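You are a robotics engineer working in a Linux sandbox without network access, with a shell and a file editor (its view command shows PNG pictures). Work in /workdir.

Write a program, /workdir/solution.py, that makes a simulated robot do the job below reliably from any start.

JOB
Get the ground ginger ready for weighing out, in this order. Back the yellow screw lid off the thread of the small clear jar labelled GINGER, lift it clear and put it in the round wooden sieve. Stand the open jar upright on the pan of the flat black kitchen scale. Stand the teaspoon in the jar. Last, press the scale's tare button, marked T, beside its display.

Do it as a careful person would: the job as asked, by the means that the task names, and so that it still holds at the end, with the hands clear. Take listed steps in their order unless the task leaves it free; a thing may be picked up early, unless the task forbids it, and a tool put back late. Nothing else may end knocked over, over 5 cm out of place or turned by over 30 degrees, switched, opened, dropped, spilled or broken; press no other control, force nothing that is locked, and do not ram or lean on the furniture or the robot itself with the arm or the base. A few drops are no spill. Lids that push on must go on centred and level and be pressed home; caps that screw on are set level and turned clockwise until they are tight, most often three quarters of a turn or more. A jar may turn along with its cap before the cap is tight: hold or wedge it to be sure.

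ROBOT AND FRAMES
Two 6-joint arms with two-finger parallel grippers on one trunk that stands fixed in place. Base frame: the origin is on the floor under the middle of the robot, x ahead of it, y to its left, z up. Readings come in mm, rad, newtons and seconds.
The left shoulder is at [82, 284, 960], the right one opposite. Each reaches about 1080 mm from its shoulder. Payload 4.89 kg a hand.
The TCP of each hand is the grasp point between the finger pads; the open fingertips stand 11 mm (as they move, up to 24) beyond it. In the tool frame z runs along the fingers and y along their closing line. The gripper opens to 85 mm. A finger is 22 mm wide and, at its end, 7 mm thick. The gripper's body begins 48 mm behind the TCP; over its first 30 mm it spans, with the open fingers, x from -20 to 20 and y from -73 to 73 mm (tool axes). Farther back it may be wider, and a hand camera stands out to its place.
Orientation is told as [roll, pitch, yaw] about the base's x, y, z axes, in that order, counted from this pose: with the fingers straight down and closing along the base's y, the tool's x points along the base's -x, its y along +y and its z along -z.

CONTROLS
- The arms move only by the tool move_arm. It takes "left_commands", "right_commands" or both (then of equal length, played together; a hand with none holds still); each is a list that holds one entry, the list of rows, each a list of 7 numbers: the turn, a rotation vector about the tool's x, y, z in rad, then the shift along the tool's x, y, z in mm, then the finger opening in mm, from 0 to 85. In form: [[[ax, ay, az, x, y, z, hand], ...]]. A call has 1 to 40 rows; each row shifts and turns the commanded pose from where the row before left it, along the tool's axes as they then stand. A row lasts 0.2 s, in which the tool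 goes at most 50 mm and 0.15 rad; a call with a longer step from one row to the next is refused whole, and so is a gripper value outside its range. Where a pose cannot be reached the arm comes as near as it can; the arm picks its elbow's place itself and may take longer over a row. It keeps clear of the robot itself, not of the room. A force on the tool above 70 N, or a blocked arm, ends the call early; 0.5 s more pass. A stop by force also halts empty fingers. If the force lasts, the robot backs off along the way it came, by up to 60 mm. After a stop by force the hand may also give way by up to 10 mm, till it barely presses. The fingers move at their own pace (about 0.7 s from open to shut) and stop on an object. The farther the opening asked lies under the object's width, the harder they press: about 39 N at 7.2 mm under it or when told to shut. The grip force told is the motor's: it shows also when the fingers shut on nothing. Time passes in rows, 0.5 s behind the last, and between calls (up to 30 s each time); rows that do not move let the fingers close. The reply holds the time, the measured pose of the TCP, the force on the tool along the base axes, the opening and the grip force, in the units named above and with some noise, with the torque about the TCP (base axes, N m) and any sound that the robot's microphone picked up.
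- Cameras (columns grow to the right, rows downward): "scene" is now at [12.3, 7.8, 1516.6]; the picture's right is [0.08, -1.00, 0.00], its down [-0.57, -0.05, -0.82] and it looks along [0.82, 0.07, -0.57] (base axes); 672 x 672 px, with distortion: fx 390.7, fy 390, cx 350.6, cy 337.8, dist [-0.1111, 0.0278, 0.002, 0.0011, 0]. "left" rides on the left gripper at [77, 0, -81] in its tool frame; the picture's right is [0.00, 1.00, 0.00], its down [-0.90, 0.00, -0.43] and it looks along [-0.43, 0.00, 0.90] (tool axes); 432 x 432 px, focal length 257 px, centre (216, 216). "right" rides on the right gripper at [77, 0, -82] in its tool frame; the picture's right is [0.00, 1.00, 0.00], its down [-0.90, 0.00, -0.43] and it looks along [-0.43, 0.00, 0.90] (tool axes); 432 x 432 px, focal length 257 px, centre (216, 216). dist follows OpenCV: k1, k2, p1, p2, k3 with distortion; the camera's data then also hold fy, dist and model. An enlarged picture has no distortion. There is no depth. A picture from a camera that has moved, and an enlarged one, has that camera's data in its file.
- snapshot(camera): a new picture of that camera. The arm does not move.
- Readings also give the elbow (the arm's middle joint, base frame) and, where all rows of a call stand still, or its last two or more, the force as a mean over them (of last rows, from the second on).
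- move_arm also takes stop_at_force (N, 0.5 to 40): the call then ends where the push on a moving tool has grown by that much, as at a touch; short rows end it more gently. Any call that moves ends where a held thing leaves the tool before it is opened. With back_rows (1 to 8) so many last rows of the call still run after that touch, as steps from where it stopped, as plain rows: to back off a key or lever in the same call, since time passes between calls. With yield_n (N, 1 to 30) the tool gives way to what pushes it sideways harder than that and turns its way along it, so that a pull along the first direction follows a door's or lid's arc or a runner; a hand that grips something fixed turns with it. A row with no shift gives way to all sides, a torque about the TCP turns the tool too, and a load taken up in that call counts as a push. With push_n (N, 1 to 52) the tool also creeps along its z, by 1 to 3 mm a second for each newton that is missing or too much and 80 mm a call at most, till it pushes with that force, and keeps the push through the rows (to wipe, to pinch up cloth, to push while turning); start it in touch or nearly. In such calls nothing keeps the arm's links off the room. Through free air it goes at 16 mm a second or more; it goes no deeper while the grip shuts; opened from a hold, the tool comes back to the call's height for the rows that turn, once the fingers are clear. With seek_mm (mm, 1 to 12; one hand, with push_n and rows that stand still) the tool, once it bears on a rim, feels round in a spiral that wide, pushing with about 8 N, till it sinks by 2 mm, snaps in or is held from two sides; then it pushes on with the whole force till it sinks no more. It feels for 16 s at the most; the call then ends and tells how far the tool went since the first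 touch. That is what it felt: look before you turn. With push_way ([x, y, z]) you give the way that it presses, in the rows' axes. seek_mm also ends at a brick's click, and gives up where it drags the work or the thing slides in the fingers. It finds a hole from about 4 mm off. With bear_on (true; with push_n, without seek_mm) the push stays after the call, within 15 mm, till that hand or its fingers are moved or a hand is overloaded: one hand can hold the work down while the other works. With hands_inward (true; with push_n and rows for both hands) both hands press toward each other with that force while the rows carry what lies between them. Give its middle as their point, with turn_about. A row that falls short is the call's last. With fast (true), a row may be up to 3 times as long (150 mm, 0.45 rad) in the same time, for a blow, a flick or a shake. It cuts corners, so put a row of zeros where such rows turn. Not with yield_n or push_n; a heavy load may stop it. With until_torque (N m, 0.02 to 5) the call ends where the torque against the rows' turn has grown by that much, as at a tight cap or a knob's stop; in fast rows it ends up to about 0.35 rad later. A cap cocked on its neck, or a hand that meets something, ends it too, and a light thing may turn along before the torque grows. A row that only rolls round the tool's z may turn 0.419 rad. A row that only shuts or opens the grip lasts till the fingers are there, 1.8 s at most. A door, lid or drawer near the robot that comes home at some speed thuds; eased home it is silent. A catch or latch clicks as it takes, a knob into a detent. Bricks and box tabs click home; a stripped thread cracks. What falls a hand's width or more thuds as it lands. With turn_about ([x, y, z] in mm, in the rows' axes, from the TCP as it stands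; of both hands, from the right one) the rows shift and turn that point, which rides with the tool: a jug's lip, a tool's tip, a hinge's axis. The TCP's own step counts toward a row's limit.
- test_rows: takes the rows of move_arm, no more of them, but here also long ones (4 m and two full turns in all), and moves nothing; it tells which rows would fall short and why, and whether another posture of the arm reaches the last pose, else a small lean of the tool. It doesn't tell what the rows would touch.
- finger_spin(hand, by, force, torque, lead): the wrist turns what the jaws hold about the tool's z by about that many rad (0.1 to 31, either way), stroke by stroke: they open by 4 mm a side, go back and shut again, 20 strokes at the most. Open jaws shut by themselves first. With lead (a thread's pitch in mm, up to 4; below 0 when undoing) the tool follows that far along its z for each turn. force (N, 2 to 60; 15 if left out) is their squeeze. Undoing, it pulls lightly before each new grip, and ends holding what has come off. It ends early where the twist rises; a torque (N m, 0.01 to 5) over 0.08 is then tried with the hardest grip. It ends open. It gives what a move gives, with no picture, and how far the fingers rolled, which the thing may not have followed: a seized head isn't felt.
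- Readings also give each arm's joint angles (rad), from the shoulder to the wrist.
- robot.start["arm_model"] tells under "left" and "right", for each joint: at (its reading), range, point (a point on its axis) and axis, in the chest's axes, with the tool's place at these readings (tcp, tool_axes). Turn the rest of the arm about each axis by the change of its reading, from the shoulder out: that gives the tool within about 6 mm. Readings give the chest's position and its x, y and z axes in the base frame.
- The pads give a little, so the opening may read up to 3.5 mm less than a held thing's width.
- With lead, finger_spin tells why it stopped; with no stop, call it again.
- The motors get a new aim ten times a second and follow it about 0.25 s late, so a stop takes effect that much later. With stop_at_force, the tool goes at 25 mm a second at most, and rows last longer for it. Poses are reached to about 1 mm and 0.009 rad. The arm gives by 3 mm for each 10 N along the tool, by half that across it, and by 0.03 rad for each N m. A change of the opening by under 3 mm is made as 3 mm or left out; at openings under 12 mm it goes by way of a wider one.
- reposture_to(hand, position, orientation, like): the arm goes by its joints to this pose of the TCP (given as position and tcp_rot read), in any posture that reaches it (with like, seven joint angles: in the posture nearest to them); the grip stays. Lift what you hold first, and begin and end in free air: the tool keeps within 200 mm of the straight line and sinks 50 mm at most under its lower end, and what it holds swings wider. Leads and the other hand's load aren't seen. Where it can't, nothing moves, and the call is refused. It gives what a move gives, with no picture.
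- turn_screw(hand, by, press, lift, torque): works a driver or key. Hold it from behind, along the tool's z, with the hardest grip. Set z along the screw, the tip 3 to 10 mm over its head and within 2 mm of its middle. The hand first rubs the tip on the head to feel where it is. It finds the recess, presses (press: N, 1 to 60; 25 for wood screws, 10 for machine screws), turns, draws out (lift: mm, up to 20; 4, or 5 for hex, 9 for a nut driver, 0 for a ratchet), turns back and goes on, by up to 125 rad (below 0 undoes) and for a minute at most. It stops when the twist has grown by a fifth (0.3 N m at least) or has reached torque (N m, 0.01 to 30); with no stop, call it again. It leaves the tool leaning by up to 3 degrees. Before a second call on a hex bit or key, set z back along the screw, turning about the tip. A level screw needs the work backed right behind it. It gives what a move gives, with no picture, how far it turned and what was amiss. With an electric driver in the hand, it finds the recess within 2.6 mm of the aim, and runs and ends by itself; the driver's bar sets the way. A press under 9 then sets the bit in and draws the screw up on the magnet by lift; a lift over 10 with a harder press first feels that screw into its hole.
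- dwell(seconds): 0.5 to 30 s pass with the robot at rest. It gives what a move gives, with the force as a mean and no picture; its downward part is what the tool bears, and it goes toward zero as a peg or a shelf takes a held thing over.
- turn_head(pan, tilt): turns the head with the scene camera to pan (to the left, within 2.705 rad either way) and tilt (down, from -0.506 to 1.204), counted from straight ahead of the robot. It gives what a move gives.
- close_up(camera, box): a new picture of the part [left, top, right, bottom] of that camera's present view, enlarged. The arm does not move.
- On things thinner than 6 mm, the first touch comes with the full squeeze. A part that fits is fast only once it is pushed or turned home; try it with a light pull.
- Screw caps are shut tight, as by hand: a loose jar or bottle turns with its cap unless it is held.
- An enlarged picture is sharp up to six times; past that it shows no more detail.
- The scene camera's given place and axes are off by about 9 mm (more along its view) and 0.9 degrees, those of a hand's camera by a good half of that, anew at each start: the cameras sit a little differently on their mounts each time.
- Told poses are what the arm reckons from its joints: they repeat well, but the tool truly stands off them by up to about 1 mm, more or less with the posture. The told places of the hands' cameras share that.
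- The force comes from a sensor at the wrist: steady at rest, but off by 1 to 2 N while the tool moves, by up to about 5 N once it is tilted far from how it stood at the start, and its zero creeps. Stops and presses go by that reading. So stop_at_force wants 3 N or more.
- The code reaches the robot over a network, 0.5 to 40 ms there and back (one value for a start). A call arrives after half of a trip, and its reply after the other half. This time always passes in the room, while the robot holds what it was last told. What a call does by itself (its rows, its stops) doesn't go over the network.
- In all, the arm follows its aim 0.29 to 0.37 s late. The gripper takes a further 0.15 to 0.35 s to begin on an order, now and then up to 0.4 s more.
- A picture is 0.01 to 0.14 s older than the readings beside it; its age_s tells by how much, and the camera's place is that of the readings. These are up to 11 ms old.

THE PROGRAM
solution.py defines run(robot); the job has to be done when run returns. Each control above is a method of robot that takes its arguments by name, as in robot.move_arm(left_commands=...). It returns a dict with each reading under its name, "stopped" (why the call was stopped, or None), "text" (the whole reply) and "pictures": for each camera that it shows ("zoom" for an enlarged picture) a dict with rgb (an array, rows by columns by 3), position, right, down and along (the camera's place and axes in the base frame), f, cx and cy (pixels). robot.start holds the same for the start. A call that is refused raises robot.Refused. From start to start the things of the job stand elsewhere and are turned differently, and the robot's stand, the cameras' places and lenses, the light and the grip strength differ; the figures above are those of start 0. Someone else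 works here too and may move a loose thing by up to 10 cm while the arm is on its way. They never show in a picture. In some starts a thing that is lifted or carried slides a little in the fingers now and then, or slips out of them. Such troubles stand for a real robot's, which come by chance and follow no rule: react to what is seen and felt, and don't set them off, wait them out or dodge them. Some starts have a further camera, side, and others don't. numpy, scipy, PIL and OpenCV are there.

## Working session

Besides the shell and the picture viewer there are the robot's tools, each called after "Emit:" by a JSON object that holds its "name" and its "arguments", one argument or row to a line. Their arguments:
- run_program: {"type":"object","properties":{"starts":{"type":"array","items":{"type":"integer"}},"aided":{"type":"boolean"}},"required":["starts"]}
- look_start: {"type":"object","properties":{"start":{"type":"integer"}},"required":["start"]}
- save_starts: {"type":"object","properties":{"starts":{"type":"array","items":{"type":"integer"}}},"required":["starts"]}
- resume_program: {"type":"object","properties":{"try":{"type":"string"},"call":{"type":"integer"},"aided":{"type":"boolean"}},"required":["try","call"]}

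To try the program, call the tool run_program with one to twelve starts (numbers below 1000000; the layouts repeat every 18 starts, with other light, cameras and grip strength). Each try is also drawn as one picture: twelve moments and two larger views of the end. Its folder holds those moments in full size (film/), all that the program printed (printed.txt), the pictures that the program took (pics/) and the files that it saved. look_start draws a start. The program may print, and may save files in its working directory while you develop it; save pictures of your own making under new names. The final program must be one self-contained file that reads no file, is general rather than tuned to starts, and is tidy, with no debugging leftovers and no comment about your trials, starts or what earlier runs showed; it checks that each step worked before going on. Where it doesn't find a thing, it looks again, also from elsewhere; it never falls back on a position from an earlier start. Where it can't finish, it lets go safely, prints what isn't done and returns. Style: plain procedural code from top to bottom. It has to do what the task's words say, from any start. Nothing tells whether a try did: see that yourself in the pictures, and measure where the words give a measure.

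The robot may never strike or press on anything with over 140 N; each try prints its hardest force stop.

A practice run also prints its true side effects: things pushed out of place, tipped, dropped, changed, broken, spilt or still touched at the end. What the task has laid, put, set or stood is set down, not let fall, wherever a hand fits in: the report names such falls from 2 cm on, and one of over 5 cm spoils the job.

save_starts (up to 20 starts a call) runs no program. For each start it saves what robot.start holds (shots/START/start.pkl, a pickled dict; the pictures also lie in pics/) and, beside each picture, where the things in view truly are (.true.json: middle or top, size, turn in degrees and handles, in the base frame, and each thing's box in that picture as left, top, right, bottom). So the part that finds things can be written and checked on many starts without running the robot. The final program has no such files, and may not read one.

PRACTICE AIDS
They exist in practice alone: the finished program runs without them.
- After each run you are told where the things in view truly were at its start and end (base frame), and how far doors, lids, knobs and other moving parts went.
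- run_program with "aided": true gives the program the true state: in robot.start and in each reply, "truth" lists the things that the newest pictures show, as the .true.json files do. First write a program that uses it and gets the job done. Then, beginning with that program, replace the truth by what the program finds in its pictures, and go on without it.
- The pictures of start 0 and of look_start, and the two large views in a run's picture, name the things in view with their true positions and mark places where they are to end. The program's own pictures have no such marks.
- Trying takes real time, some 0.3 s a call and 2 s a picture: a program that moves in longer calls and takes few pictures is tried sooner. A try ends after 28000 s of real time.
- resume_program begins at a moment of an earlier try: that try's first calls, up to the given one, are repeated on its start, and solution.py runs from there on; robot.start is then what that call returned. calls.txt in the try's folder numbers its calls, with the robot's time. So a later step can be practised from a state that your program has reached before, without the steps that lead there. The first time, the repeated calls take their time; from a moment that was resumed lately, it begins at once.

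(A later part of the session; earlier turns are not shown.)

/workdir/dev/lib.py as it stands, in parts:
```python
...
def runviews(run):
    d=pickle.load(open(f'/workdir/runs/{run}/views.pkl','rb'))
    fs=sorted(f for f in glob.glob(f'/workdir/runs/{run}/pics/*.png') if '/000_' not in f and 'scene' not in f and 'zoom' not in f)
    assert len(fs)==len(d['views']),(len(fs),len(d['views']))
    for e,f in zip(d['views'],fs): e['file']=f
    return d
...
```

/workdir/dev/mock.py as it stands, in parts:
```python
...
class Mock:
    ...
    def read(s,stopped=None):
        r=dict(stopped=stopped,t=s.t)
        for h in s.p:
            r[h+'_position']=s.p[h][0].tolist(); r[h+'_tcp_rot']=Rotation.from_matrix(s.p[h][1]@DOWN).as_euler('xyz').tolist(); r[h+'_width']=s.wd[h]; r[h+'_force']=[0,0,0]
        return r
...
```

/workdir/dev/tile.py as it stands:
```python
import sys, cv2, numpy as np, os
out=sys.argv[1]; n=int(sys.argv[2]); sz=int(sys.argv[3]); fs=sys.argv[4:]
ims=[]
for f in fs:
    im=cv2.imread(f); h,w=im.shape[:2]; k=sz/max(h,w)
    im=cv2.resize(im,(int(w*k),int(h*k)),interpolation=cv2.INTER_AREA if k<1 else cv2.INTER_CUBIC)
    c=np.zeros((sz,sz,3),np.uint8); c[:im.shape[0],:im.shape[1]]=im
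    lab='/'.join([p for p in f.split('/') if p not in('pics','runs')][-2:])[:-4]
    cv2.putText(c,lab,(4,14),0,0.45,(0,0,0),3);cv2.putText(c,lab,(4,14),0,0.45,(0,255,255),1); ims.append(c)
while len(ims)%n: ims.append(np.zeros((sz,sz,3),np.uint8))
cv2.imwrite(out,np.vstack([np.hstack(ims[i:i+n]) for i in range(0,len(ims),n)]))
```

Emit:
{"name": "run_program", "arguments": {
  "starts": [100,101,102,103,104,105,106,107,108,109],
  "aided": true
}}

```text
start 100: the program ran to its end; ended at 194 s after 148 calls; force stops 0; side effects: ginger jar tipped; sieve was pushed out of place; picture: runs/020_start100/film.png
truly, at the start (base frame, mm): ginger jar middle [838.0, 72.0, 950.0], turned -69.0 degrees; screw lid of the ginger jar middle [838.0, 72.0, 996.0], turned -69.0 degrees; drum sieve middle [930.0, 230.0, 931.0], turned 0.0 degrees; kitchen scale pan top [768.0, -150.0, 918.0], turned -90.0 degrees; teaspoon middle [672.0, 78.0, 907.0], turned 139.0 degrees; phone stand middle [-1437.0, 1667.0, 895.0], turned 57.0 degrees; kitchen scale tare button middle [664.0, -205.0, 919.0], slid to -0.0 (shut 0.0, open 2.0); sponge middle [650.0, 230.0, 916.0]
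truly, at the end (base frame, mm): ginger jar middle [841.0, 203.0, 935.0], turned -71.0 degrees; screw lid of the ginger jar middle [795.0, 187.0, 935.0], turned -70.0 degrees; drum sieve middle [995.0, 254.0, 931.0], turned 9.0 degrees; kitchen scale pan top [768.0, -150.0, 918.0], turned -90.0 degrees; teaspoon middle [672.0, 78.0, 907.0], turned 139.0 degrees; phone stand middle [-1437.0, 1667.0, 895.0], turned 57.0 degrees; kitchen scale tare button middle [664.0, -205.0, 919.0], slid to -0.0 (shut 0.0, open 2.0); batch card middle [650.0, 420.0, 901.0], turned -88.0 degrees; sponge middle [650.0, 230.0, 916.0]; mug middle [680.0, -430.0, 947.0], turned -160.0 degrees; rubber stamp middle [820.0, 370.0, 939.0], turned -80.0 degrees; ink pad middle [634.0, 610.0, 906.0], turned 0.0 degrees; kitchen scale middle [750.0, -150.0, 909.0], turned -90.0 degrees; desk fan vanes middle [915.0, 563.0, 1165.0], turned to 0.0 degrees (shut 0.0, open 180.0); lid of the ink pad middle [706.0, 610.0, 905.0], turned to 180.0 degrees (shut 0.0, open 180.0)
truly, parts that move: kitchen scale tare button slides from 0 (shut) to 2 (open) mm: -0 at the start, -0 to -0 on the way, -0 at the end; desk fan vanes turns from 0 (shut) to 180 (open) degrees: 0 at the start, 0 to 0 on the way, 0 at the end; lid of the ink pad turns from 0 (shut) to 180 (open) degrees: 180 at the start, 180 to 180 on the way, 180 at the end; desk fan speed dial turns from 0 (shut) to 120 (open) degrees: 0 at the start, 0 to 0 on the way, 0 at the end
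inject ('drop', 'lay_lid_in_sieve', 0, 1.0)
Done: find the things.
Done: unscrew the lid.
Not done: put the lid in the sieve, stand the jar on the scale, stand the spoon in the jar, press the tare button (the lid does not get into the sieve).

start 101: the program ran to its end; ended at 245 s after 145 calls; force stops 0; side effects: none; picture: runs/020_start101/film.png
truly, at the start (base frame, mm): ginger jar middle [681.0, 94.0, 950.0], turned -156.0 degrees; screw lid of the ginger jar middle [681.0, 94.0, 996.0], turned -156.0 degrees; drum sieve middle [980.0, 230.0, 931.0], turned 0.0 degrees; kitchen scale pan top [818.0, -150.0, 918.0], turned -90.0 degrees; teaspoon middle [803.0, -2.0, 907.0], turned -2.0 degrees; phone stand middle [-1371.0, 1587.0, 895.0], turned -106.0 degrees; kitchen scale tare button middle [714.0, -205.0, 919.0], slid to -0.0 (shut 0.0, open 2.0); sponge middle [700.0, 230.0, 916.0]; batch card middle [700.0, 420.0, 901.0], turned -88.0 degrees
truly, at the end (base frame, mm): ginger jar middle [820.0, -153.0, 968.0], turned -177.0 degrees; screw lid of the ginger jar middle [978.0, 230.0, 923.0], turned 121.0 degrees; drum sieve middle [980.0, 230.0, 931.0], turned 0.0 degrees; kitchen scale pan top [818.0, -150.0, 918.0], turned -90.0 degrees; teaspoon middle [832.0, -160.0, 995.0], turned 144.0 degrees; phone stand middle [-1371.0, 1587.0, 895.0], turned -106.0 degrees; kitchen scale tare button middle [714.0, -205.0, 919.0], slid to -0.0 (shut 0.0, open 2.0); batch card middle [700.0, 420.0, 901.0], turned -88.0 degrees; sponge middle [700.0, 230.0, 916.0]; mug middle [730.0, -430.0, 947.0], turned -160.0 degrees; ink pad middle [684.0, 610.0, 906.0], turned 0.0 degrees; rubber stamp middle [870.0, 370.0, 939.0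], turned -80.0 degrees; lid of the ink pad middle [756.0, 610.0, 905.0], turned to 180.0 degrees (shut 0.0, open 180.0); kitchen scale middle [800.0, -150.0, 909.0], turned -90.0 degrees; desk fan vanes middle [965.0, 563.0, 1165.0], turned to 0.0 degrees (shut 0.0, open 180.0)
truly, parts that move: kitchen scale tare button slides from 0 (shut) to 2 (open) mm: -0 at the start, -0 to 1.6 on the way, -0 at the end; desk fan vanes turns from 0 (shut) to 180 (open) degrees: 0 at the start, 0 to 0 on the way, 0 at the end; lid of the ink pad turns from 0 (shut) to 180 (open) degrees: 180 at the start, 180 to 180 on the way, 180 at the end; desk fan speed dial turns from 0 (shut) to 120 (open) degrees: 0 at the start, 0 to 0 on the way, 0 at the end; second drawer slides from 0 (shut) to 455 (open) mm: 0 at the start, 0 to 0 on the way, 0 at the end; top drawer slides from 0 (shut) to 455 (open) mm: 0 at the start, 0 to 0 on the way, 0 at the end
inject ('drop', 'lower_lid_into_sieve', 0, 0.45)
Done: find the things.
Done: unscrew the lid.
Done: put the lid in the sieve.
Done: stand the jar on the scale.
Done: stand the spoon in the jar.
Done: press the tare button.

start 102: the program ran to its end; ended at 276 s after 160 calls; force stops 0; side effects: none; picture: runs/020_start102/film.png
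truly, at the start (base frame, mm): ginger jar middle [870.0, 86.0, 950.0], turned 180.0 degrees; screw lid of the ginger jar middle [870.0, 86.0, 996.0], turned 180.0 degrees; drum sieve middle [1030.0, 278.0, 931.0], turned 169.0 degrees; kitchen scale pan top [818.0, -100.0, 918.0], turned -90.0 degrees; teaspoon middle [721.0, 163.0, 907.0], turned 16.0 degrees; phone stand middle [-1441.0, 1659.0, 895.0], turned 108.0 degrees; kitchen scale tare button middle [714.0, -155.0, 919.0], slid to -0.0 (shut 0.0, open 2.0)
truly, at the end (base frame, mm): ginger jar middle [819.0, -101.0, 968.0], turned 167.0 degrees; screw lid of the ginger jar middle [1030.0, 280.0, 923.0], turned -126.0 degrees; drum sieve middle [1030.0, 278.0, 931.0], turned 169.0 degrees; kitchen scale pan top [818.0, -100.0, 918.0], turned -90.0 degrees; teaspoon middle [829.0, -111.0, 991.0], turned 138.0 degrees; phone stand middle [-1441.0, 1659.0, 895.0], turned 108.0 degrees; kitchen scale tare button middle [714.0, -155.0, 919.0], slid to -0.0 (shut 0.0, open 2.0); sponge middle [700.0, 280.0, 916.0]; batch card middle [700.0, 470.0, 901.0], turned -88.0 degrees; mug middle [730.0, -380.0, 947.0], turned -160.0 degrees; rubber stamp middle [870.0, 420.0, 939.0], turned -80.0 degrees; ink pad middle [684.0, 660.0, 906.0], turned 0.0 degrees; kitchen scale middle [800.0, -100.0, 909.0], turned -90.0 degrees
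truly, parts that move: kitchen scale tare button slides from 0 (shut) to 2 (open) mm: -0 at the start, -0 to 1.6 on the way, -0 at the end; desk fan vanes turns from 0 (shut) to 180 (open) degrees: 0 at the start, 0 to 0 on the way, 0 at the end; desk fan speed dial turns from 0 (shut) to 120 (open) degrees: 0 at the start, 0 to 0 on the way, 0 at the end; top drawer slides from 0 (shut) to 455 (open) mm: 0 at the start, 0 to 0 on the way, 0 at the end; second drawer slides from 0 (shut) to 455 (open) mm: 0 at the start, 0 to 0 on the way, 0 at the end
inject ('drop', 'lower_lid_into_sieve', 0, 0.25)
Done: find the things.
Done: unscrew the lid.
Done: put the lid in the sieve.
Done: stand the jar on the scale.
Done: stand the spoon in the jar.
Done: press the tare button.

start 103: the program ran to its end; ended at 240 s after 132 calls; force stops 0; side effects: none; picture: runs/020_start103/film.png
truly, at the start (base frame, mm): ginger jar middle [780.0, 99.0, 950.0], turned 134.0 degrees; screw lid of the ginger jar middle [780.0, 99.0, 996.0], turned 134.0 degrees; drum sieve middle [956.0, 356.0, 931.0], turned 1.0 degrees; kitchen scale pan top [768.0, -50.0, 918.0], turned -90.0 degrees; teaspoon middle [751.0, 301.0, 907.0], turned -67.0 degrees; phone stand middle [-1458.0, 1720.0, 895.0], turned 138.0 degrees; kitchen scale tare button middle [664.0, -105.0, 919.0], slid to -0.0 (shut 0.0, open 2.0); sponge middle [650.0, 330.0, 916.0]
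truly, at the end (base frame, mm): ginger jar middle [770.0, -51.0, 968.0], turned 127.0 degrees; screw lid of the ginger jar middle [957.0, 355.0, 923.0], turned 25.0 degrees; drum sieve middle [956.0, 356.0, 931.0], turned 1.0 degrees; kitchen scale pan top [768.0, -50.0, 918.0], turned -90.0 degrees; teaspoon middle [782.0, -62.0, 996.0], turned 141.0 degrees; phone stand middle [-1458.0, 1720.0, 895.0], turned 138.0 degrees; kitchen scale tare button middle [664.0, -105.0, 919.0], slid to -0.0 (shut 0.0, open 2.0); sponge middle [650.0, 330.0, 916.0]; mug middle [680.0, -330.0, 947.0], turned -160.0 degrees; batch card middle [650.0, 520.0, 901.0], turned -88.0 degrees; rubber stamp middle [820.0, 470.0, 939.0], turned -80.0 degrees; kitchen scale middle [750.0, -50.0, 909.0], turned -90.0 degrees; ink pad middle [634.0, 710.0, 906.0], turned 0.0 degrees
truly, parts that move: kitchen scale tare button slides from 0 (shut) to 2 (open) mm: -0 at the start, -0 to 1.7 on the way, -0 at the end; kettle lid turns from 0 (shut) to 82 (open) degrees: -0 at the start, -0 to -0 on the way, -0 at the end; desk fan vanes turns from 0 (shut) to 180 (open) degrees: 0 at the start, 0 to 0 on the way, 0 at the end; top drawer slides from 0 (shut) to 455 (open) mm: 0 at the start, 0 to 0 on the way, 0 at the end; desk fan speed dial turns from 0 (shut) to 120 (open) degrees: 0 at the start, 0 to 0 on the way, 0 at the end; lid of the ink pad turns from 0 (shut) to 180 (open) degrees: 180 at the start, 180 to 180 on the way, 180 at the end; second drawer slides from 0 (shut) to 455 (open) mm: 0 at the start, 0 to 0 on the way, 0 at the end; left cupboard door turns from 0 (shut) to 108 (open) degrees: 0 at the start, 0 to 0 on the way, 0 at the end
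inject ('drop', 'lower_spoon_into_jar', -1, 0.7)
Done: find the things.
Done: unscrew the lid.
Done: put the lid in the sieve.
Done: stand the jar on the scale.
Done: stand the spoon in the jar.
Done: press the tare button.

start 104: the program ran to its end; ended at 234 s after 136 calls; force stops 0; side effects: none; picture: runs/020_start104/film.png
truly, at the start (base frame, mm): ginger jar middle [761.0, 161.0, 950.0], turned -40.0 degrees; screw lid of the ginger jar middle [761.0, 161.0, 996.0], turned -40.0 degrees; drum sieve middle [1013.0, 230.0, 931.0], turned 11.0 degrees; kitchen scale pan top [768.0, -150.0, 918.0], turned -90.0 degrees; teaspoon middle [648.0, 11.0, 907.0], turned -135.0 degrees; kitchen scale tare button middle [664.0, -205.0, 919.0], slid to -0.0 (shut 0.0, open 2.0); kitchen scale middle [750.0, -150.0, 909.0], turned -90.0 degrees
truly, at the end (base frame, mm): ginger jar middle [767.0, -153.0, 968.0], turned -52.0 degrees; screw lid of the ginger jar middle [1013.0, 229.0, 923.0], turned -152.0 degrees; drum sieve middle [1013.0, 230.0, 931.0], turned 11.0 degrees; kitchen scale pan top [768.0, -150.0, 918.0], turned -90.0 degrees; teaspoon middle [777.0, -164.0, 994.0], turned 131.0 degrees; kitchen scale tare button middle [664.0, -205.0, 919.0], slid to -0.0 (shut 0.0, open 2.0); batch card middle [650.0, 420.0, 901.0], turned -88.0 degrees; sponge middle [650.0, 230.0, 916.0]; mug middle [680.0, -430.0, 947.0], turned -160.0 degrees; rubber stamp middle [820.0, 370.0, 939.0], turned -80.0 degrees; ink pad middle [634.0, 610.0, 906.0], turned 0.0 degrees; kitchen scale middle [750.0, -150.0, 909.0], turned -90.0 degrees; desk fan vanes middle [915.0, 563.0, 1165.0], turned to 0.0 degrees (shut 0.0, open 180.0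); lid of the ink pad middle [706.0, 610.0, 905.0], turned to 180.0 degrees (shut 0.0, open 180.0)
truly, parts that move: kitchen scale tare button slides from 0 (shut) to 2 (open) mm: -0 at the start, -0 to 1.6 on the way, -0 at the end; lid of the ink pad turns from 0 (shut) to 180 (open) degrees: 180 at the start, 180 to 180 on the way, 180 at the end; desk fan vanes turns from 0 (shut) to 180 (open) degrees: 0 at the start, 0 to 0 on the way, 0 at the end; desk fan speed dial turns from 0 (shut) to 120 (open) degrees: 0 at the start, 0 to 0 on the way, 0 at the end; top drawer slides from 0 (shut) to 455 (open) mm: 0 at the start, 0 to 0 on the way, 0 at the end; second drawer slides from 0 (shut) to 455 (open) mm: 0 at the start, 0 to 0 on the way, 0 at the end; left cupboard door turns from 0 (shut) to 108 (open) degrees: 0 at the start, 0 to 0 on the way, 0 at the end
inject ('drop', 'carry_jar_to_pan', 1, 0.6)
Done: find the things.
Done: unscrew the lid.
Done: put the lid in the sieve.
Done: stand the jar on the scale.
Done: stand the spoon in the jar.
Done: press the tare button.

start 105: the program ran to its end; ended at 264 s after 154 calls; force stops 0; side effects: none; picture: runs/020_start105/film.png
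truly, at the start (base frame, mm): ginger jar middle [776.0, 303.0, 950.0], turned -64.0 degrees; screw lid of the ginger jar middle [776.0, 303.0, 996.0], turned -64.0 degrees; drum sieve middle [930.0, 330.0, 931.0], turned 0.0 degrees; kitchen scale pan top [768.0, -50.0, 918.0], turned -90.0 degrees; teaspoon middle [594.0, 129.0, 907.0], turned 110.0 degrees; phone stand middle [-1302.0, 1819.0, 895.0], turned 31.0 degrees; kitchen scale tare button middle [664.0, -105.0, 919.0], slid to -0.0 (shut 0.0, open 2.0); sponge middle [650.0, 330.0, 916.0]; batch card middle [650.0, 520.0, 901.0], turned -88.0 degrees
truly, at the end (base frame, mm): ginger jar middle [791.0, -62.0, 968.0], turned -80.0 degrees; screw lid of the ginger jar middle [931.0, 329.0, 923.0], turned -176.0 degrees; drum sieve middle [930.0, 330.0, 931.0], turned 0.0 degrees; kitchen scale pan top [768.0, -50.0, 918.0], turned -90.0 degrees; teaspoon middle [921.0, 334.0, 934.0], turned -31.0 degrees; phone stand middle [-1302.0, 1819.0, 895.0], turned 31.0 degrees; kitchen scale tare button middle [664.0, -105.0, 919.0], slid to -0.0 (shut 0.0, open 2.0); sponge middle [650.0, 330.0, 916.0]; mug middle [680.0, -330.0, 947.0], turned -160.0 degrees; batch card middle [650.0, 520.0, 901.0], turned -88.0 degrees; rubber stamp middle [820.0, 470.0, 939.0], turned -80.0 degrees; kitchen scale middle [750.0, -50.0, 909.0], turned -90.0 degrees; ink pad middle [634.0, 710.0, 906.0], turned 0.0 degrees
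truly, parts that move: kitchen scale tare button slides from 0 (shut) to 2 (open) mm: -0 at the start, -0 to -0 on the way, -0 at the end; kettle lid turns from 0 (shut) to 82 (open) degrees: -0 at the start, -0 to -0 on the way, -0 at the end; desk fan vanes turns from 0 (shut) to 180 (open) degrees: 0 at the start, 0 to 0 on the way, 0 at the end; desk fan speed dial turns from 0 (shut) to 120 (open) degrees: 0 at the start, 0 to 0 on the way, 0 at the end; left cupboard door turns from 0 (shut) to 108 (open) degrees: 0 at the start, 0 to 0 on the way, 0 at the end
inject ('drop', 'lower_spoon_into_jar', -1, 0.88)
Done: find the things.
Done: unscrew the lid.
Done: put the lid in the sieve.
Done: stand the jar on the scale.
Not done: stand the spoon in the jar, press the tare button (the open jar is out of reach).

start 106: the program ran to its end; ended at 206 s after 114 calls; force stops 0; side effects: none; picture: runs/020_start106/film.png
truly, at the start (base frame, mm): ginger jar middle [762.0, 198.0, 950.0], turned 167.0 degrees; screw lid of the ginger jar middle [762.0, 198.0, 996.0], turned 167.0 degrees; drum sieve middle [930.0, 230.0, 931.0], turned 0.0 degrees; kitchen scale pan top [768.0, -150.0, 918.0], turned -90.0 degrees; teaspoon middle [839.0, 80.0, 907.0], turned 24.0 degrees; phone stand middle [-1516.0, 1608.0, 895.0], turned -173.0 degrees; kitchen scale tare button middle [664.0, -205.0, 919.0], slid to -0.0 (shut 0.0, open 2.0); kitchen scale middle [750.0, -150.0, 909.0], turned -90.0 degrees
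truly, at the end (base frame, mm): ginger jar middle [767.0, -150.0, 968.0], turned 128.0 degrees; screw lid of the ginger jar middle [931.0, 232.0, 923.0], turned 41.0 degrees; drum sieve middle [930.0, 230.0, 931.0], turned 0.0 degrees; kitchen scale pan top [768.0, -150.0, 918.0], turned -90.0 degrees; teaspoon middle [780.0, -154.0, 992.0], turned 157.0 degrees; phone stand middle [-1516.0, 1608.0, 895.0], turned -173.0 degrees; kitchen scale tare button middle [664.0, -205.0, 919.0], slid to -0.0 (shut 0.0, open 2.0); batch card middle [650.0, 420.0, 901.0], turned -88.0 degrees; sponge middle [650.0, 230.0, 916.0]; mug middle [680.0, -430.0, 947.0], turned -160.0 degrees; rubber stamp middle [820.0, 370.0, 939.0], turned -80.0 degrees; ink pad middle [634.0, 610.0, 906.0], turned 0.0 degrees; kitchen scale middle [750.0, -150.0, 909.0], turned -90.0 degrees; desk fan vanes middle [915.0, 563.0, 1165.0], turned to 0.0 degrees (shut 0.0, open 180.0); lid of the ink pad middle [706.0, 610.0, 905.0], turned to 180.0 degrees (shut 0.0, open 180.0)
truly, parts that move: kitchen scale tare button slides from 0 (shut) to 2 (open) mm: -0 at the start, -0 to 1.6 on the way, -0 at the end; desk fan vanes turns from 0 (shut) to 180 (open) degrees: 0 at the start, 0 to 0 on the way, 0 at the end; lid of the ink pad turns from 0 (shut) to 180 (open) degrees: 180 at the start, 180 to 180 on the way, 180 at the end; desk fan speed dial turns from 0 (shut) to 120 (open) degrees: 0 at the start, 0 to 0 on the way, 0 at the end; top drawer slides from 0 (shut) to 455 (open) mm: 0 at the start, 0 to 0 on the way, 0 at the end; second drawer slides from 0 (shut) to 455 (open) mm: 0 at the start, 0 to 0 on the way, 0 at the end
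inject ('belief', 'lid', (60, -60))
Done: find the things.
Done: unscrew the lid.
Done: put the lid in the sieve.
Done: stand the jar on the scale.
Done: stand the spoon in the jar.
Done: press the tare button.

start 107: the program ran to its end; ended at 218 s after 115 calls; force stops 0; side effects: none; picture: runs/020_start107/film.png
truly, at the start (base frame, mm): ginger jar middle [816.0, 138.0, 950.0], turned 168.0 degrees; screw lid of the ginger jar middle [816.0, 138.0, 996.0], turned 168.0 degrees; drum sieve middle [930.0, 280.0, 931.0], turned 0.0 degrees; kitchen scale pan top [768.0, -100.0, 918.0], turned -90.0 degrees; teaspoon middle [699.0, 124.0, 907.0], turned 122.0 degrees; phone stand middle [-1482.0, 1575.0, 895.0], turned 171.0 degrees; kitchen scale tare button middle [664.0, -155.0, 919.0], slid to -0.0 (shut 0.0, open 2.0); kitchen scale middle [750.0, -100.0, 909.0], turned -90.0 degrees; mug middle [680.0, -380.0, 947.0], turned -160.0 degrees
truly, at the end (base frame, mm): ginger jar middle [768.0, -104.0, 968.0], turned 156.0 degrees; screw lid of the ginger jar middle [930.0, 279.0, 923.0], turned 61.0 degrees; drum sieve middle [930.0, 280.0, 931.0], turned 0.0 degrees; kitchen scale pan top [768.0, -100.0, 918.0], turned -90.0 degrees; teaspoon middle [782.0, -111.0, 993.0], turned 151.0 degrees; phone stand middle [-1482.0, 1575.0, 895.0], turned 171.0 degrees; kitchen scale tare button middle [664.0, -155.0, 919.0], slid to -0.0 (shut 0.0, open 2.0); sponge middle [650.0, 280.0, 916.0]; mug middle [680.0, -380.0, 947.0], turned -160.0 degrees; batch card middle [650.0, 470.0, 901.0], turned -88.0 degrees; rubber stamp middle [820.0, 420.0, 939.0], turned -80.0 degrees; ink pad middle [634.0, 660.0, 906.0], turned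 0.0 degrees; kitchen scale middle [750.0, -100.0, 909.0], turned -90.0 degrees; desk fan vanes middle [915.0, 613.0, 1165.0], turned to 0.0 degrees (shut 0.0, open 180.0); lid of the ink pad middle [706.0, 660.0, 905.0], turned to 180.0 degrees (shut 0.0, open 180.0)
truly, parts that move: kitchen scale tare button slides from 0 (shut) to 2 (open) mm: -0 at the start, -0 to 1.6 on the way, -0 at the end; desk fan vanes turns from 0 (shut) to 180 (open) degrees: 0 at the start, 0 to 0 on the way, 0 at the end; lid of the ink pad turns from 0 (shut) to 180 (open) degrees: 180 at the start, 180 to 180 on the way, 180 at the end; desk fan speed dial turns from 0 (shut) to 120 (open) degrees: 0 at the start, 0 to 0 on the way, 0 at the end
inject ('belief', 'sieve', (-60, 70))
Done: find the things.
Done: unscrew the lid.
Done: put the lid in the sieve.
Done: stand the jar on the scale.
Done: stand the spoon in the jar.
Done: press the tare button.

start 108: the program ran to its end; ended at 211 s after 117 calls; force stops 0; side effects: none; picture: runs/020_start108/film.png
truly, at the start (base frame, mm): ginger jar middle [836.0, 183.0, 950.0], turned 94.0 degrees; screw lid of the ginger jar middle [836.0, 183.0, 996.0], turned 94.0 degrees; drum sieve middle [1017.0, 248.0, 931.0], turned 97.0 degrees; kitchen scale pan top [818.0, -150.0, 918.0], turned -90.0 degrees; teaspoon middle [659.0, 26.0, 907.0], turned 148.0 degrees; kitchen scale tare button middle [714.0, -205.0, 919.0], slid to -0.0 (shut 0.0, open 2.0); sponge middle [700.0, 230.0, 916.0]; batch card middle [700.0, 420.0, 901.0], turned -88.0 degrees
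truly, at the end (base frame, mm): ginger jar middle [819.0, -148.0, 968.0], turned 76.0 degrees; screw lid of the ginger jar middle [1022.0, 252.0, 923.0], turned -15.0 degrees; drum sieve middle [1014.0, 247.0, 931.0], turned 97.0 degrees; kitchen scale pan top [818.0, -150.0, 918.0], turned -90.0 degrees; teaspoon middle [830.0, -158.0, 992.0], turned 136.0 degrees; kitchen scale tare button middle [714.0, -205.0, 919.0], slid to -0.0 (shut 0.0, open 2.0); batch card middle [700.0, 420.0, 901.0], turned -88.0 degrees; sponge middle [700.0, 230.0, 916.0]; mug middle [730.0, -430.0, 947.0], turned -160.0 degrees; ink pad middle [684.0, 610.0, 906.0], turned 0.0 degrees; rubber stamp middle [870.0, 370.0, 939.0], turned -80.0 degrees; lid of the ink pad middle [756.0, 610.0, 905.0], turned to 180.0 degrees (shut 0.0, open 180.0); kitchen scale middle [800.0, -150.0, 909.0], turned -90.0 degrees; desk fan vanes middle [965.0, 563.0, 1165.0], turned to 0.0 degrees (shut 0.0, open 180.0)
truly, parts that move: kitchen scale tare button slides from 0 (shut) to 2 (open) mm: -0 at the start, -0 to 1.7 on the way, -0 at the end; desk fan vanes turns from 0 (shut) to 180 (open) degrees: 0 at the start, 0 to 0 on the way, 0 at the end; desk fan speed dial turns from 0 (shut) to 120 (open) degrees: 0 at the start, 0 to 0 on the way, 0 at the end; lid of the ink pad turns from 0 (shut) to 180 (open) degrees: 180 at the start, 180 to 180 on the way, 180 at the end; top drawer slides from 0 (shut) to 455 (open) mm: 0 at the start, 0 to 0 on the way, 0 at the end; left cupboard door turns from 0 (shut) to 108 (open) degrees: 0 at the start, 0 to 0 on the way, 0 at the end
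inject ('belief', 'scale', (50, -70))
Done: find the things.
Done: unscrew the lid.
Done: put the lid in the sieve.
Done: stand the jar on the scale.
Done: stand the spoon in the jar.
Done: press the tare button.

start 109: the program ran to its end; ended at 162 s after 103 calls; force stops 0; side effects: ginger jar/cap was dropped, not set down; screw lid of the ginger jar was let fall 14 cm into its place; picture: runs/020_start109/film.png
truly, at the start (base frame, mm): ginger jar middle [800.0, 111.0, 950.0], turned -102.0 degrees; screw lid of the ginger jar middle [800.0, 111.0, 996.0], turned -102.0 degrees; drum sieve middle [894.0, 320.0, 931.0], turned 6.0 degrees; kitchen scale pan top [768.0, -50.0, 918.0], turned -90.0 degrees; teaspoon middle [671.0, 130.0, 907.0], turned -116.0 degrees; phone stand middle [-1422.0, 1569.0, 895.0], turned -147.0 degrees; kitchen scale tare button middle [664.0, -105.0, 919.0], slid to -0.0 (shut 0.0, open 2.0); sponge middle [650.0, 330.0, 916.0]; mug middle [680.0, -330.0, 947.0], turned -160.0 degrees; kitchen scale middle [750.0, -50.0, 909.0], turned -90.0 degrees; batch card middle [650.0, 520.0, 901.0], turned -88.0 degrees
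truly, at the end (base frame, mm): ginger jar middle [801.0, 110.0, 950.0], turned -104.0 degrees; screw lid of the ginger jar middle [764.0, 177.0, 907.0], turned 93.0 degrees; drum sieve middle [894.0, 320.0, 931.0], turned 6.0 degrees; kitchen scale pan top [768.0, -50.0, 918.0], turned -90.0 degrees; teaspoon middle [671.0, 130.0, 907.0], turned -116.0 degrees; phone stand middle [-1422.0, 1569.0, 895.0], turned -147.0 degrees; kitchen scale tare button middle [664.0, -105.0, 919.0], slid to -0.0 (shut 0.0, open 2.0); sponge middle [650.0, 330.0, 916.0]; mug middle [680.0, -330.0, 947.0], turned -160.0 degrees; batch card middle [650.0, 520.0, 901.0], turned -88.0 degrees; rubber stamp middle [820.0, 470.0, 939.0], turned -80.0 degrees; kitchen scale middle [750.0, -50.0, 909.0], turned -90.0 degrees; ink pad middle [634.0, 710.0, 906.0], turned 0.0 degrees
truly, parts that move: kitchen scale tare button slides from 0 (shut) to 2 (open) mm: -0 at the start, -0 to -0 on the way, -0 at the end; kettle lid turns from 0 (shut) to 82 (open) degrees: -0 at the start, -0 to -0 on the way, -0 at the end; desk fan vanes turns from 0 (shut) to 180 (open) degrees: 0 at the start, 0 to 0 on the way, 0 at the end; top drawer slides from 0 (shut) to 455 (open) mm: 0 at the start, 0 to 0 on the way, 0 at the end
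inject ('drop', 'lower_lid_into_sieve', 0, 0.65)
Done: find the things.
Done: unscrew the lid.
Not done: put the lid in the sieve, stand the jar on the scale, stand the spoon in the jar, press the tare button (the lid does not get into the sieve).
```

```bash
cd /workdir && for s in 100 109; do echo == $s; sed -n '/INJECTED/,$p' runs/020_start$s/debug.txt | cut -c1-190 | grep -v "choose free" | head -44; done
```

```text
== 100
 68  112.8 INJECTED drop [ 778.8  107.6 1043.8]
 69  112.8 L send<move<lay_lid_in_sieve [ 778.8  107.6 1043.8] F [-0.2 -0.1 -0.2] w 0.0 the held thing left the tool
 70  116.6 L send<grip<let_go [ 778.9  107.6 1043.8] F [0.1 0.  0. ] w 85.2 
 71  118.5 L send<move<let_go [ 778.7  107.6 1104.6] F [-0.5 -0.4 -0.2] w 85.2 
 72  119.9    find lid left None 0.33 1.00 true [779.0, 110.0, 1006.0] tilt 10
 72  119.9    find sieve left [929.6 227.3] 0.35 true [930.0, 230.0, 931.0] tilt 0 err 2.8
 73  119.9 L send<move<travel [ 902.7  211.4 1133.4] F [0.9 0.1 0.3] w 85.2 
 74  122.0    find sieve left [933.7 231.3] 0.69 true [930.0, 230.0, 931.0] tilt 0 err 3.9
 75  122.0 L send<move<travel [ 769.4  138.  1133.4] F [-0.1  0.3  0.5] w 85.2 
 76  129.9    find lid left [778.4 111.4 103. ] 0.57 1.00 true [779.0, 110.0, 1006.0] tilt 10 err 1.5
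 77  129.9 R send<grip<let_go [778.5 109.1 956.8] F [-3.   0.8  1.8] w 85.2 
 78  131.7 R send<move<let_go [686.5  41.1 993.6] F [-2.6  1.1  1.3] w 85.2 
 79  133.5 R send<move<travel [ 519.9 -288.6 1201.1] F [-2.2  1.4  1.9] w 85.2 
 79  136.3    choose pick_up_lid<lay_lid_in_sieve  n 40 last 3 max 6
 80  136.3 L send<move<travel [ 778.6  111.4 1099.8] F [ 0.  -0.1  0. ] w 85.2 
 81  138.2    find lid left [779.5 110.9 103. ] 0.89 1.00 true [781.0, 110.0, 999.0] tilt 0 err 1.7
 82  138.2 L send<move<close_in [ 779.2  111.8 1064.7] F [-0.3  0.3  0. ] w 85.2 
 83  140.3    find lid left [779.7 111.3 103. ] 0.90 1.00 true [781.0, 110.0, 999.0] tilt 0 err 1.9
 84  140.3 L send<move<close_in [ 779.3  111.1 1035.2] F [ 0.1 -0.1  0.3] w 85.2 
 85  142.2    find lid left [779.3 112.  103. ] 0.82 1.00 true [781.0, 110.0, 999.0] tilt 0 err 2.6
 86  142.2 L send<move<pick_up_lid [ 779.8  112.  1010.1] F [-0.1 -0.3  0.1] w 85.2 
 87  144.4 L send<grip<shut_on [ 779.7  111.9 1010.3] F [-0.1 -0.3  0.5] w 68.4 
 88  146.2 L send<move<lay_lid_in_sieve [ 779.7  111.9 1027.7] F [ 0.1 -0.1 -1.3] w 68.4 
 88  147.2    choose lower_lid_into_sieve<lay_lid_in_sieve  n 9 last 18 max 18
 89  147.2 L send<move<travel [ 779.7  111.9 1050.6] F [ 0.2  0.2 -1.6] w 68.4 
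 90  148.1 L send<move<travel [ 904.4  223.1 1071.8] F [-1.9 -0.8  3.6] w 68.4 
 91  156.3 L send<move<travel [ 904.5  221.8 1071.6] F [-2.1 -0.1  6.3] w 68.4 
 92  157.2    find sieve left [1001.7  255.6] 0.82 true [1001.0, 256.0, 931.0] tilt 0 err 0.8
 93  157.2 L send<move<close_in [ 904.6  221.9 1071.6] F [-1.8 -0.2  7. ] w 68.4 
 94  158.0    find sieve left [1001.8  255.8] 0.82 true [1001.0, 256.0, 931.0] tilt 0 err 0.8
 94  158.0    choose lower_lid_into_sieve<lay_lid_in_sieve  n 25 last 15 max 15
 95  158.0 L send<move<travel [ 929.9  229.9 1067.1] F [-1.5  0.4 18.5] w 68.0 
 96  159.4    find sieve left [1001.   255.2] 0.95 true [1001.0, 256.0, 931.0] tilt 0 err 0.8
 97  159.4 L send<move<close_in [ 934.4  231.8 1065.8] F [2.1 0.4 2.8] w 68.0 stopped in row 1 (left hand): the force on the tool changed by as much as was asked; the commanded pose now li
 98  160.7    find sieve left [1000.6  254.9] 0.92 true [1001.0, 256.0, 931.0] tilt 0 err 1.2
 99  160.7 L send<move<close_in [ 916.6  225.3 1094.3] F [ 0.8  0.3 -0.4] w 68.0 
100  161.8    find sieve left [1001.2  255.3] 0.94 true [1001.0, 256.0, 931.0] tilt 0 err 0.7
100  161.8    choose lower_lid_into_sieve<lay_lid_in_sieve  n 25 last 15 max 15
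101  161.8 L send<move<travel [ 929.5  228.9 1066.6] F [ 0.4  0.3 11.6] w 68.0 
102  162.7    find sieve left [1000.6  255. ] 0.95 true [1001.0, 256.0, 931.0] tilt 0 err 1.1
103  162.7 L send<move<close_in [ 931.6  230.  1066.5] F [2.4 0.4 2.9] w 68.0 stopped in row 1 (left hand): the force on the tool changed by as much as was asked; the commanded pose now li
104  164.0    find sieve left [1000.5  255.1] 0.94 true [1001.0, 256.0, 931.0] tilt 0 err 1.1
105  164.0 L send<move<close_in [ 914.   224.2 1095.5] F [ 0.9  0.3 -0.4] w 68.0 
106  165.1    find sieve left [1000.7  255.2] 0.93 true [1001.0, 256.0, 931.0] tilt 0 err 0.9
== 109
 53   94.2 INJECTED drop [ 845.7  241.  1059.9]
 54   94.2 L send<move<travel [ 845.7  241.  1059.9] F [0.  0.1 0. ] w 0.0 the held thing left the tool
 55   98.9 L send<grip<let_go [ 845.8  241.  1059.9] F [ 0.2 -0.1  0. ] w 85.3 
 56  101.1 L send<move<let_go [ 837.9  237.8 1118.6] F [-0.7  1.1 -0.2] w 85.3 
 57  102.4    find lid left [762.8 173.8  14. ] 0.67 0.80 true [764.0, 177.0, 907.0] tilt 180 err 3.4
 57  102.4    find sieve left [896.1 318.4] 0.58 true [894.0, 320.0, 931.0] tilt 0 err 2.6
 58  102.4 R send<grip<let_go [800.2 109.3 955.9] F [-2.1  0.4  2.8] w 85.3 
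 59  104.2 R send<move<let_go [708.   41.7 992.6] F [-2.9  0.4  3.5] w 85.3 
 60  106.1 R send<move<travel [ 519.8 -290.1 1201.3] F [-2.3  0.2  2.3] w 85.3 
 60  109.0    choose pick_up_lid<lay_lid_in_sieve  n 11 last 19 max 19
 61  109.0 L send<move<travel [ 751.   188.2 1008.9] F [-0.2  0.  -0.3] w 85.3 
 62  116.9    find lid left [764.6 175.5  30. ] 0.39 0.87 true [764.0, 177.0, 907.0] tilt 180 err 1.7
 63  116.9 L send<move<close_in [ 751.   188.2 1008.9] F [-0.1  0.  -0.5] w 85.3 
 64  118.0    find lid left [764.7 175.3  30. ] 0.39 0.88 true [764.0, 177.0, 907.0] tilt 180 err 1.8
 64  118.0    choose pick_up_lid<lay_lid_in_sieve  n 3 last 16 max 16
 65  118.0 L send<move<travel [ 764.2  175.5 1026.8] F [ 0.1  0.4 -0.1] w 85.3 
 66  119.2    find lid left [764.7 174.7  14. ] 0.64 0.69 true [764.0, 177.0, 907.0] tilt 180 err 2.4
 67  119.2 L send<move<close_in [ 764.2  175.5 1026.8] F [0.1 0.3 0. ] w 85.3 
 68  120.2    find lid left [764.7 174.9  14. ] 0.63 0.70 true [764.0, 177.0, 907.0] tilt 180 err 2.2
 68  120.2    choose pick_up_lid<lay_lid_in_sieve  n 11 last 19 max 19
 69  120.2 L send<move<travel [ 752.8  189.4 1008.9] F [-0.2  0.2 -0.4] w 85.3 
 70  121.4    find lid left [764.4 175.5  30. ] 0.40 0.89 true [764.0, 177.0, 907.0] tilt 180 err 1.5
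 71  121.4 L send<move<close_in [ 752.8  189.1 1009.1] F [-0.3 -0.1 -0.2] w 85.3 
 72  122.4    find lid left [764.8 175.9  30. ] 0.38 0.90 true [764.0, 177.0, 907.0] tilt 180 err 1.4
 72  122.4    choose pick_up_lid<lay_lid_in_sieve  n 3 last 16 max 16
 73  122.4 L send<move<travel [ 764.7  176.3 1026.4] F [ 0.2  0.7 -0.8] w 85.3 
 74  123.6    find lid left [764.7 174.5  14. ] 0.66 0.71 true [764.0, 177.0, 907.0] tilt 180 err 2.5
 75  123.6 L send<move<close_in [ 764.7  175.9 1026.5] F [-0.2  0.8 -0.5] w 85.3 
 76  124.5    find lid left [802.1 107.3  30. ] 0.40 0.66 true [764.0, 177.0, 907.0] tilt 180 err 79.4
 76  124.5    choose pick_up_lid<lay_lid_in_sieve  n 40 last -7 max -5
 77  124.5 L send<move<travel [ 764.8  176.2 1051.1] F [ 0.1  0.3 -1.2] w 85.3 
 78  125.7 L send<move<travel [ 769.    56.2 1050.9] F [0.5 1.5 1.5] w 85.3 
 79  133.2 L send<move<travel [ 769.7   56.8 1003.6] F [1.2 1.4 1.6] w 85.3 
 80  134.3    find lid left None 0.58 0.52 true [764.0, 177.0, 907.0] tilt 180
 81  134.3 L send<move<close_in [ 769.6   57.  1003.5] F [1.2 1.4 1.6] w 85.3 
 82  135.2    find lid left None 0.58 0.52 true [764.0, 177.0, 907.0] tilt 180
 83  135.2 L send<move<travel [ 773.    92.1 1134.4] F [0.1 1.  0.1] w 85.3 
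 84  137.0    find lid left [764.6 175.   14. ] 0.70 0.88 true [764.0, 177.0, 907.0] tilt 180 err 2.1
 84  137.0    choose pick_up_lid<lay_lid_in_sieve  n 11 last 19 max 19
 85  137.0 L send<move<travel [ 751.1  189.5 1008.8] F [ 0.1 -0.1 -0.3] w 85.3 
 86  145.9    find lid left [764.8 175.8  30. ] 0.39 0.88 true [764.0, 177.0, 907.0] tilt 180 err 1.5
 87  145.9 L send<move<close_in [ 751.1  189.1 1008.3] F [-0.2 -0.5  0. ] w 85.3 
 88  146.9    find lid left [765.1 175.8  30. ] 0.38 0.88 true [764.0, 177.0, 907.0] tilt 180 err 1.6
 88  146.9    choose pick_up_lid<lay_lid_in_sieve  n 3 last 16 max 16
```

```bash
cd /workdir && for s in 105; do echo == $s; sed -n '/INJECTED/,$p' runs/020_start$s/debug.txt | cut -c1-190 | grep -v "choose free" | head -70; done; for s in 101 102 103 104; do echo == $s; sed -n '/INJECTED/,$p' runs/020_start$s/debug.txt | cut -c1-150 | grep "INJ\|find\|handle" | head -5; done
```

```text
== 105
111  177.2 INJECTED drop [ 731.7  -21.  1134.6]
112  177.2 L send<move<travel [ 731.7  -21.  1134.6] F [ 2.  -0.5 -0.7] w 0.0 the held thing left the tool
113  182.6 L send<move<travel [ 561.6  380.6 1200.5] F [ 0.3  0.7 -1.1] w 0.0 
114  187.0    handle 0.18
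115  187.0 L send<grip<stand_spoon_in_jar [ 561.6  380.3 1200.4] F [-0.1  0.5 -0.9] w 85.2 
116  188.7 L send<move<travel [ 698.8  -30.6 1135.7] F [ 0.1  1.5 -1. ] w 85.2 
117  191.8    find spoon left [716.  -81.   77.3] 0.81 0.64 true [715.0, -76.0, 925.0] tilt 13 err 5.1
117  191.8    choose choose_spoon_grip<stand_spoon_in_jar  n 9 last -6 max -6
118  191.8 L send<grip<pick_up_spoon [ 699.7  -30.6 1135.2] F [-0.1  1.4 -1. ] w 30.4 
119  195.2 L send<move<travel [ 698.3 -125.4 1029.8] F [-0.6  1.8 -0.7] w 30.4 
120  197.3    find spoon left [715.3 -72.9  80.1] 0.84 0.66 true [715.0, -76.0, 925.0] tilt 13 err 3.1
121  197.3 L send<move<close_in [ 698.3 -124.7 1029.8] F [-0.9  1.6 -0.6] w 30.4 
122  200.1    find spoon left [714.9 -77.4  78.1] 0.83 0.67 true [715.0, -76.0, 925.0] tilt 13 err 1.4
122  200.1    choose choose_spoon_grip<stand_spoon_in_jar  n 9 last -2 max -2
123  200.1 L send<move<travel [ 697.8 -122.1 1030.5] F [-0.3  1.4 -0.9] w 30.4 
124  203.0    find spoon left [715.7 -71.4  79.6] 0.83 0.65 true [715.0, -76.0, 925.0] tilt 13 err 4.6
125  203.0 L send<move<close_in [ 702.7 -108.  1002. ] F [-0.9  1.2 -0.5] w 30.4 
126  207.1    find spoon left [716.4 -72.3  80.3] 0.82 0.63 true [715.0, -76.0, 925.0] tilt 13 err 4.0
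127  207.1 L send<move<close_in [ 705.8 -101.1  977.7] F [-0.9  1.2 -0.6] w 30.4 
128  210.3    find spoon left [715.  -73.6  80. ] 0.80 0.63 true [715.0, -76.0, 925.0] tilt 13 err 2.4
129  210.3 L send<move<close_in [708.  -96.5 955.6] F [-1.   1.5 -0.6] w 30.4 
130  213.8    find spoon left [715.  -73.5  80.2] 0.80 0.62 true [715.0, -76.0, 925.0] tilt 13 err 2.5
131  213.8 L send<move<pick_up_spoon [709.2 -93.3 943.5] F [-0.7  1.4  0.1] w 30.4 stopped in row 9 (left hand): the force on the tool changed by as much as was asked; the commanded pose now
132  218.2 L send<grip<pick_up_spoon [708.7 -93.4 944. ] F [-1.9  1.3  1.3] w 7.2 
133  219.4 L send<move<pick_up_spoon [709.4 -93.6 983.2] F [-0.7  1.6 -1.5] w 7.2 
134  220.9 L send<move<travel [ 585.6   38.6 1050.7] F [-0.8  1.7 -1.1] w 7.2 
135  222.7 L send<move<travel [ 585.1   38.3 1051.2] F [ 2.  -1.4 -0.4] w 7.2 
136  226.6 L send<move<travel [ 756.8  -44.  1145.8] F [ 2.6 -1.1 -0.1] w 7.2 
137  228.4    likeness -0.01
138  228.4 L send<move<travel [ 754.1  -26.  1154. ] F [ 1.1 -0.8 -0.4] w 7.2 
139  233.6    find scale left [748.1 -51.9 360.6] 0.63 2.00 true [750.0, -50.0, 909.0] tilt 0 err 2.7
139  233.6    find jar left None 0.03 0.06 true [791.0, -62.0, 968.0] tilt 0
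140  233.6 L send<move<travel [ 753.9  -25.9 1134.4] F [ 1.4 -0.3  0.3] w 7.2 
141  235.4    find jar left None 0.20 0.08 true [791.0, -62.0, 968.0] tilt 0
142  235.4 L send<move<travel [ 618.1  174.3 1133.9] F [ 1.4 -0.4 -0.2] w 7.2 
143  237.7    find jar left None 0.03 0.40 true [791.0, -62.0, 968.0] tilt 0
144  237.7 L send<move<travel [ 822.9  317.6 1134. ] F [ 1.  -0.1 -0.9] w 7.2 
145  240.1    find jar left [930.1 327.8   0. ] 0.97 1.00 true [791.0, -62.0, 968.0] tilt 0 err 413.9
146  240.1 L send<move<travel [ 902.3  344.9 1163.7] F [ 0.5 -0.3 -0.5] w 7.2 
147  241.7    choose take_open_jar<stand_jar_on_scale<stand_spoon_in_jar none n 6 last -inf max -inf
148  241.7 L send<move<withdraw [903.1 344.9 956.4] F [1.6 0.  0.5] w 7.2 stopped in row 6 (left hand): the force on the tool changed by as much as was asked; the commanded pose now li
149  251.0 L send<grip<let_go [903.  344.9 956.2] F [ 1.4  0.  -0.1] w 85.2 
150  252.7 L send<move<let_go [ 881.3  358.1 1010.6] F [ 1.2  0.  -0.5] w 85.2 
151  253.9 L send<move<travel [ 568.   379.6 1195.9] F [ 0.7  1.2 -1.2] w 85.2 
152  262.7 L send<move<travel [ 560.4  379.4 1200.1] F [ 0.3  1.8 -1.1] w 85.2 
== 101
 52   95.1 INJECTED drop [ 804.9  154.1 1053.8]
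 56  102.9    find lid left [787.2 204.2  14. ] 0.93 1.00 true [787.0, 204.0, 907.0] tilt 0 err 0.3
 56  102.9    find sieve left [979.1 230.6] 0.63 true [980.0, 230.0, 931.0] tilt 0 err 1.1
 61  111.2    find lid left [788.8 204.7  14. ] 0.72 0.88 true [787.0, 204.0, 907.0] tilt 0 err 1.9
 63  113.4    find lid left [788.5 204.6  14. ] 0.74 0.94 true [787.0, 204.0, 907.0] tilt 0 err 1.7
== 102
 69  118.5 INJECTED drop [ 822.6  130.8 1048.4]
 73  127.4    find lid left [812.8 149.1  14. ] 0.93 1.00 true [814.0, 149.0, 907.0] tilt 0 err 1.2
 73  127.4    find sieve left [1027.6  277.4] 0.63 true [1030.0, 278.0, 931.0] tilt 0 err 2.4
 78  139.3    find lid left [813.1 148.1  14. ] 0.98 1.00 true [814.0, 149.0, 907.0] tilt 0 err 1.2
 80  141.5    find lid left [812.8 147.8  14. ] 0.94 1.00 true [814.0, 149.0, 907.0] tilt 0 err 1.7
== 103
 94  162.7 INJECTED drop [ 743.   236.4 1150.3]
 97  174.6    handle 0.04
100  179.7    find spoon left [785.3 398.2 324. ] 0.92 0.90 true [784.0, 400.0, 907.0] tilt 18 err 2.2
103  191.3    find spoon left [784.8 399.6 323.6] 0.80 0.74 true [784.0, 400.0, 907.0] tilt 18 err 0.8
105  193.8    find spoon left [784.6 399.2 323.9] 0.79 0.69 true [784.0, 400.0, 907.0] tilt 18 err 1.0
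== 104
 67  114.7 INJECTED drop [764.6  54.8 992.3]
 73  127.9    find scale left [ 750.6 -152.5   -0.1] 0.83 2.00 true [750.0, -150.0, 909.0] tilt 0 err 2.6
 73  127.9    find jar left [765.5  54.4   0. ] 0.98 0.99 true [764.0, 55.0, 950.0] tilt 0 err 1.6
 77  132.5    find jar left [765.3  55.6   0. ] 0.98 0.98 true [764.0, 55.0, 950.0] tilt 0 err 1.5
 79  134.7    find jar left [765.   55.1   0. ] 0.98 0.98 true [764.0, 55.0, 950.0] tilt 0 err 1.0
```

```bash
cd /workdir && ls runs/020_start109/pics | tr '\n' ' ' | cut -c1-900; python - <<'EOF'
import sys; sys.path.insert(0,'dev')
exec(open('dev/lib.py').read())
d=runviews('020_start109'); fs=[e['file'] for e in d['views'] if e['n'] in (57,62,66,76,80,84)]
d=runviews('020_start100'); fs+=[e['file'] for e in d['views'] if e['n'] in (72,76)]
d=runviews('020_start105'); fs+=[e['file'] for e in d['views'] if e['n'] in (114,117,137,139)]
open('/tmp/ims.txt','w').write(' '.join(fs))
EOF
python dev/tile.py dev/t.png 4 380 $(cat /tmp/ims.txt)
```

```text
000_left.json 000_left.png 000_right.json 000_right.png 000_scene.json 000_scene.png 000_side.json 000_side.png 002_left.json 002_left.png 005_right.json 005_right.png 007_right.json 007_right.png 009_right.json 009_right.png 013_left.json 013_left.png 016_left.json 016_left.png 018_left.json 018_left.png 022_right.json 022_right.png 025_right.json 025_right.png 027_right.json 027_right.png 029_right.json 029_right.png 032_right.json 032_right.png 075_left.json 075_left.png 082_left.json 082_left.png 084_left.json 084_left.png 086_left.json 086_left.png 088_left.json 088_left.png 090_left.json 090_left.png 092_left.json 092_left.png 095_left.json 095_left.png 097_left.json 097_left.png 102_left.json 102_left.png 104_left.json 104_left.png 106_left.json 106_left.png 109_left.json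 109_left.png 111_left.json 111_left.png 113_left.json 113_left.png 115_left.json 115_left.png 117_left.json 11
```

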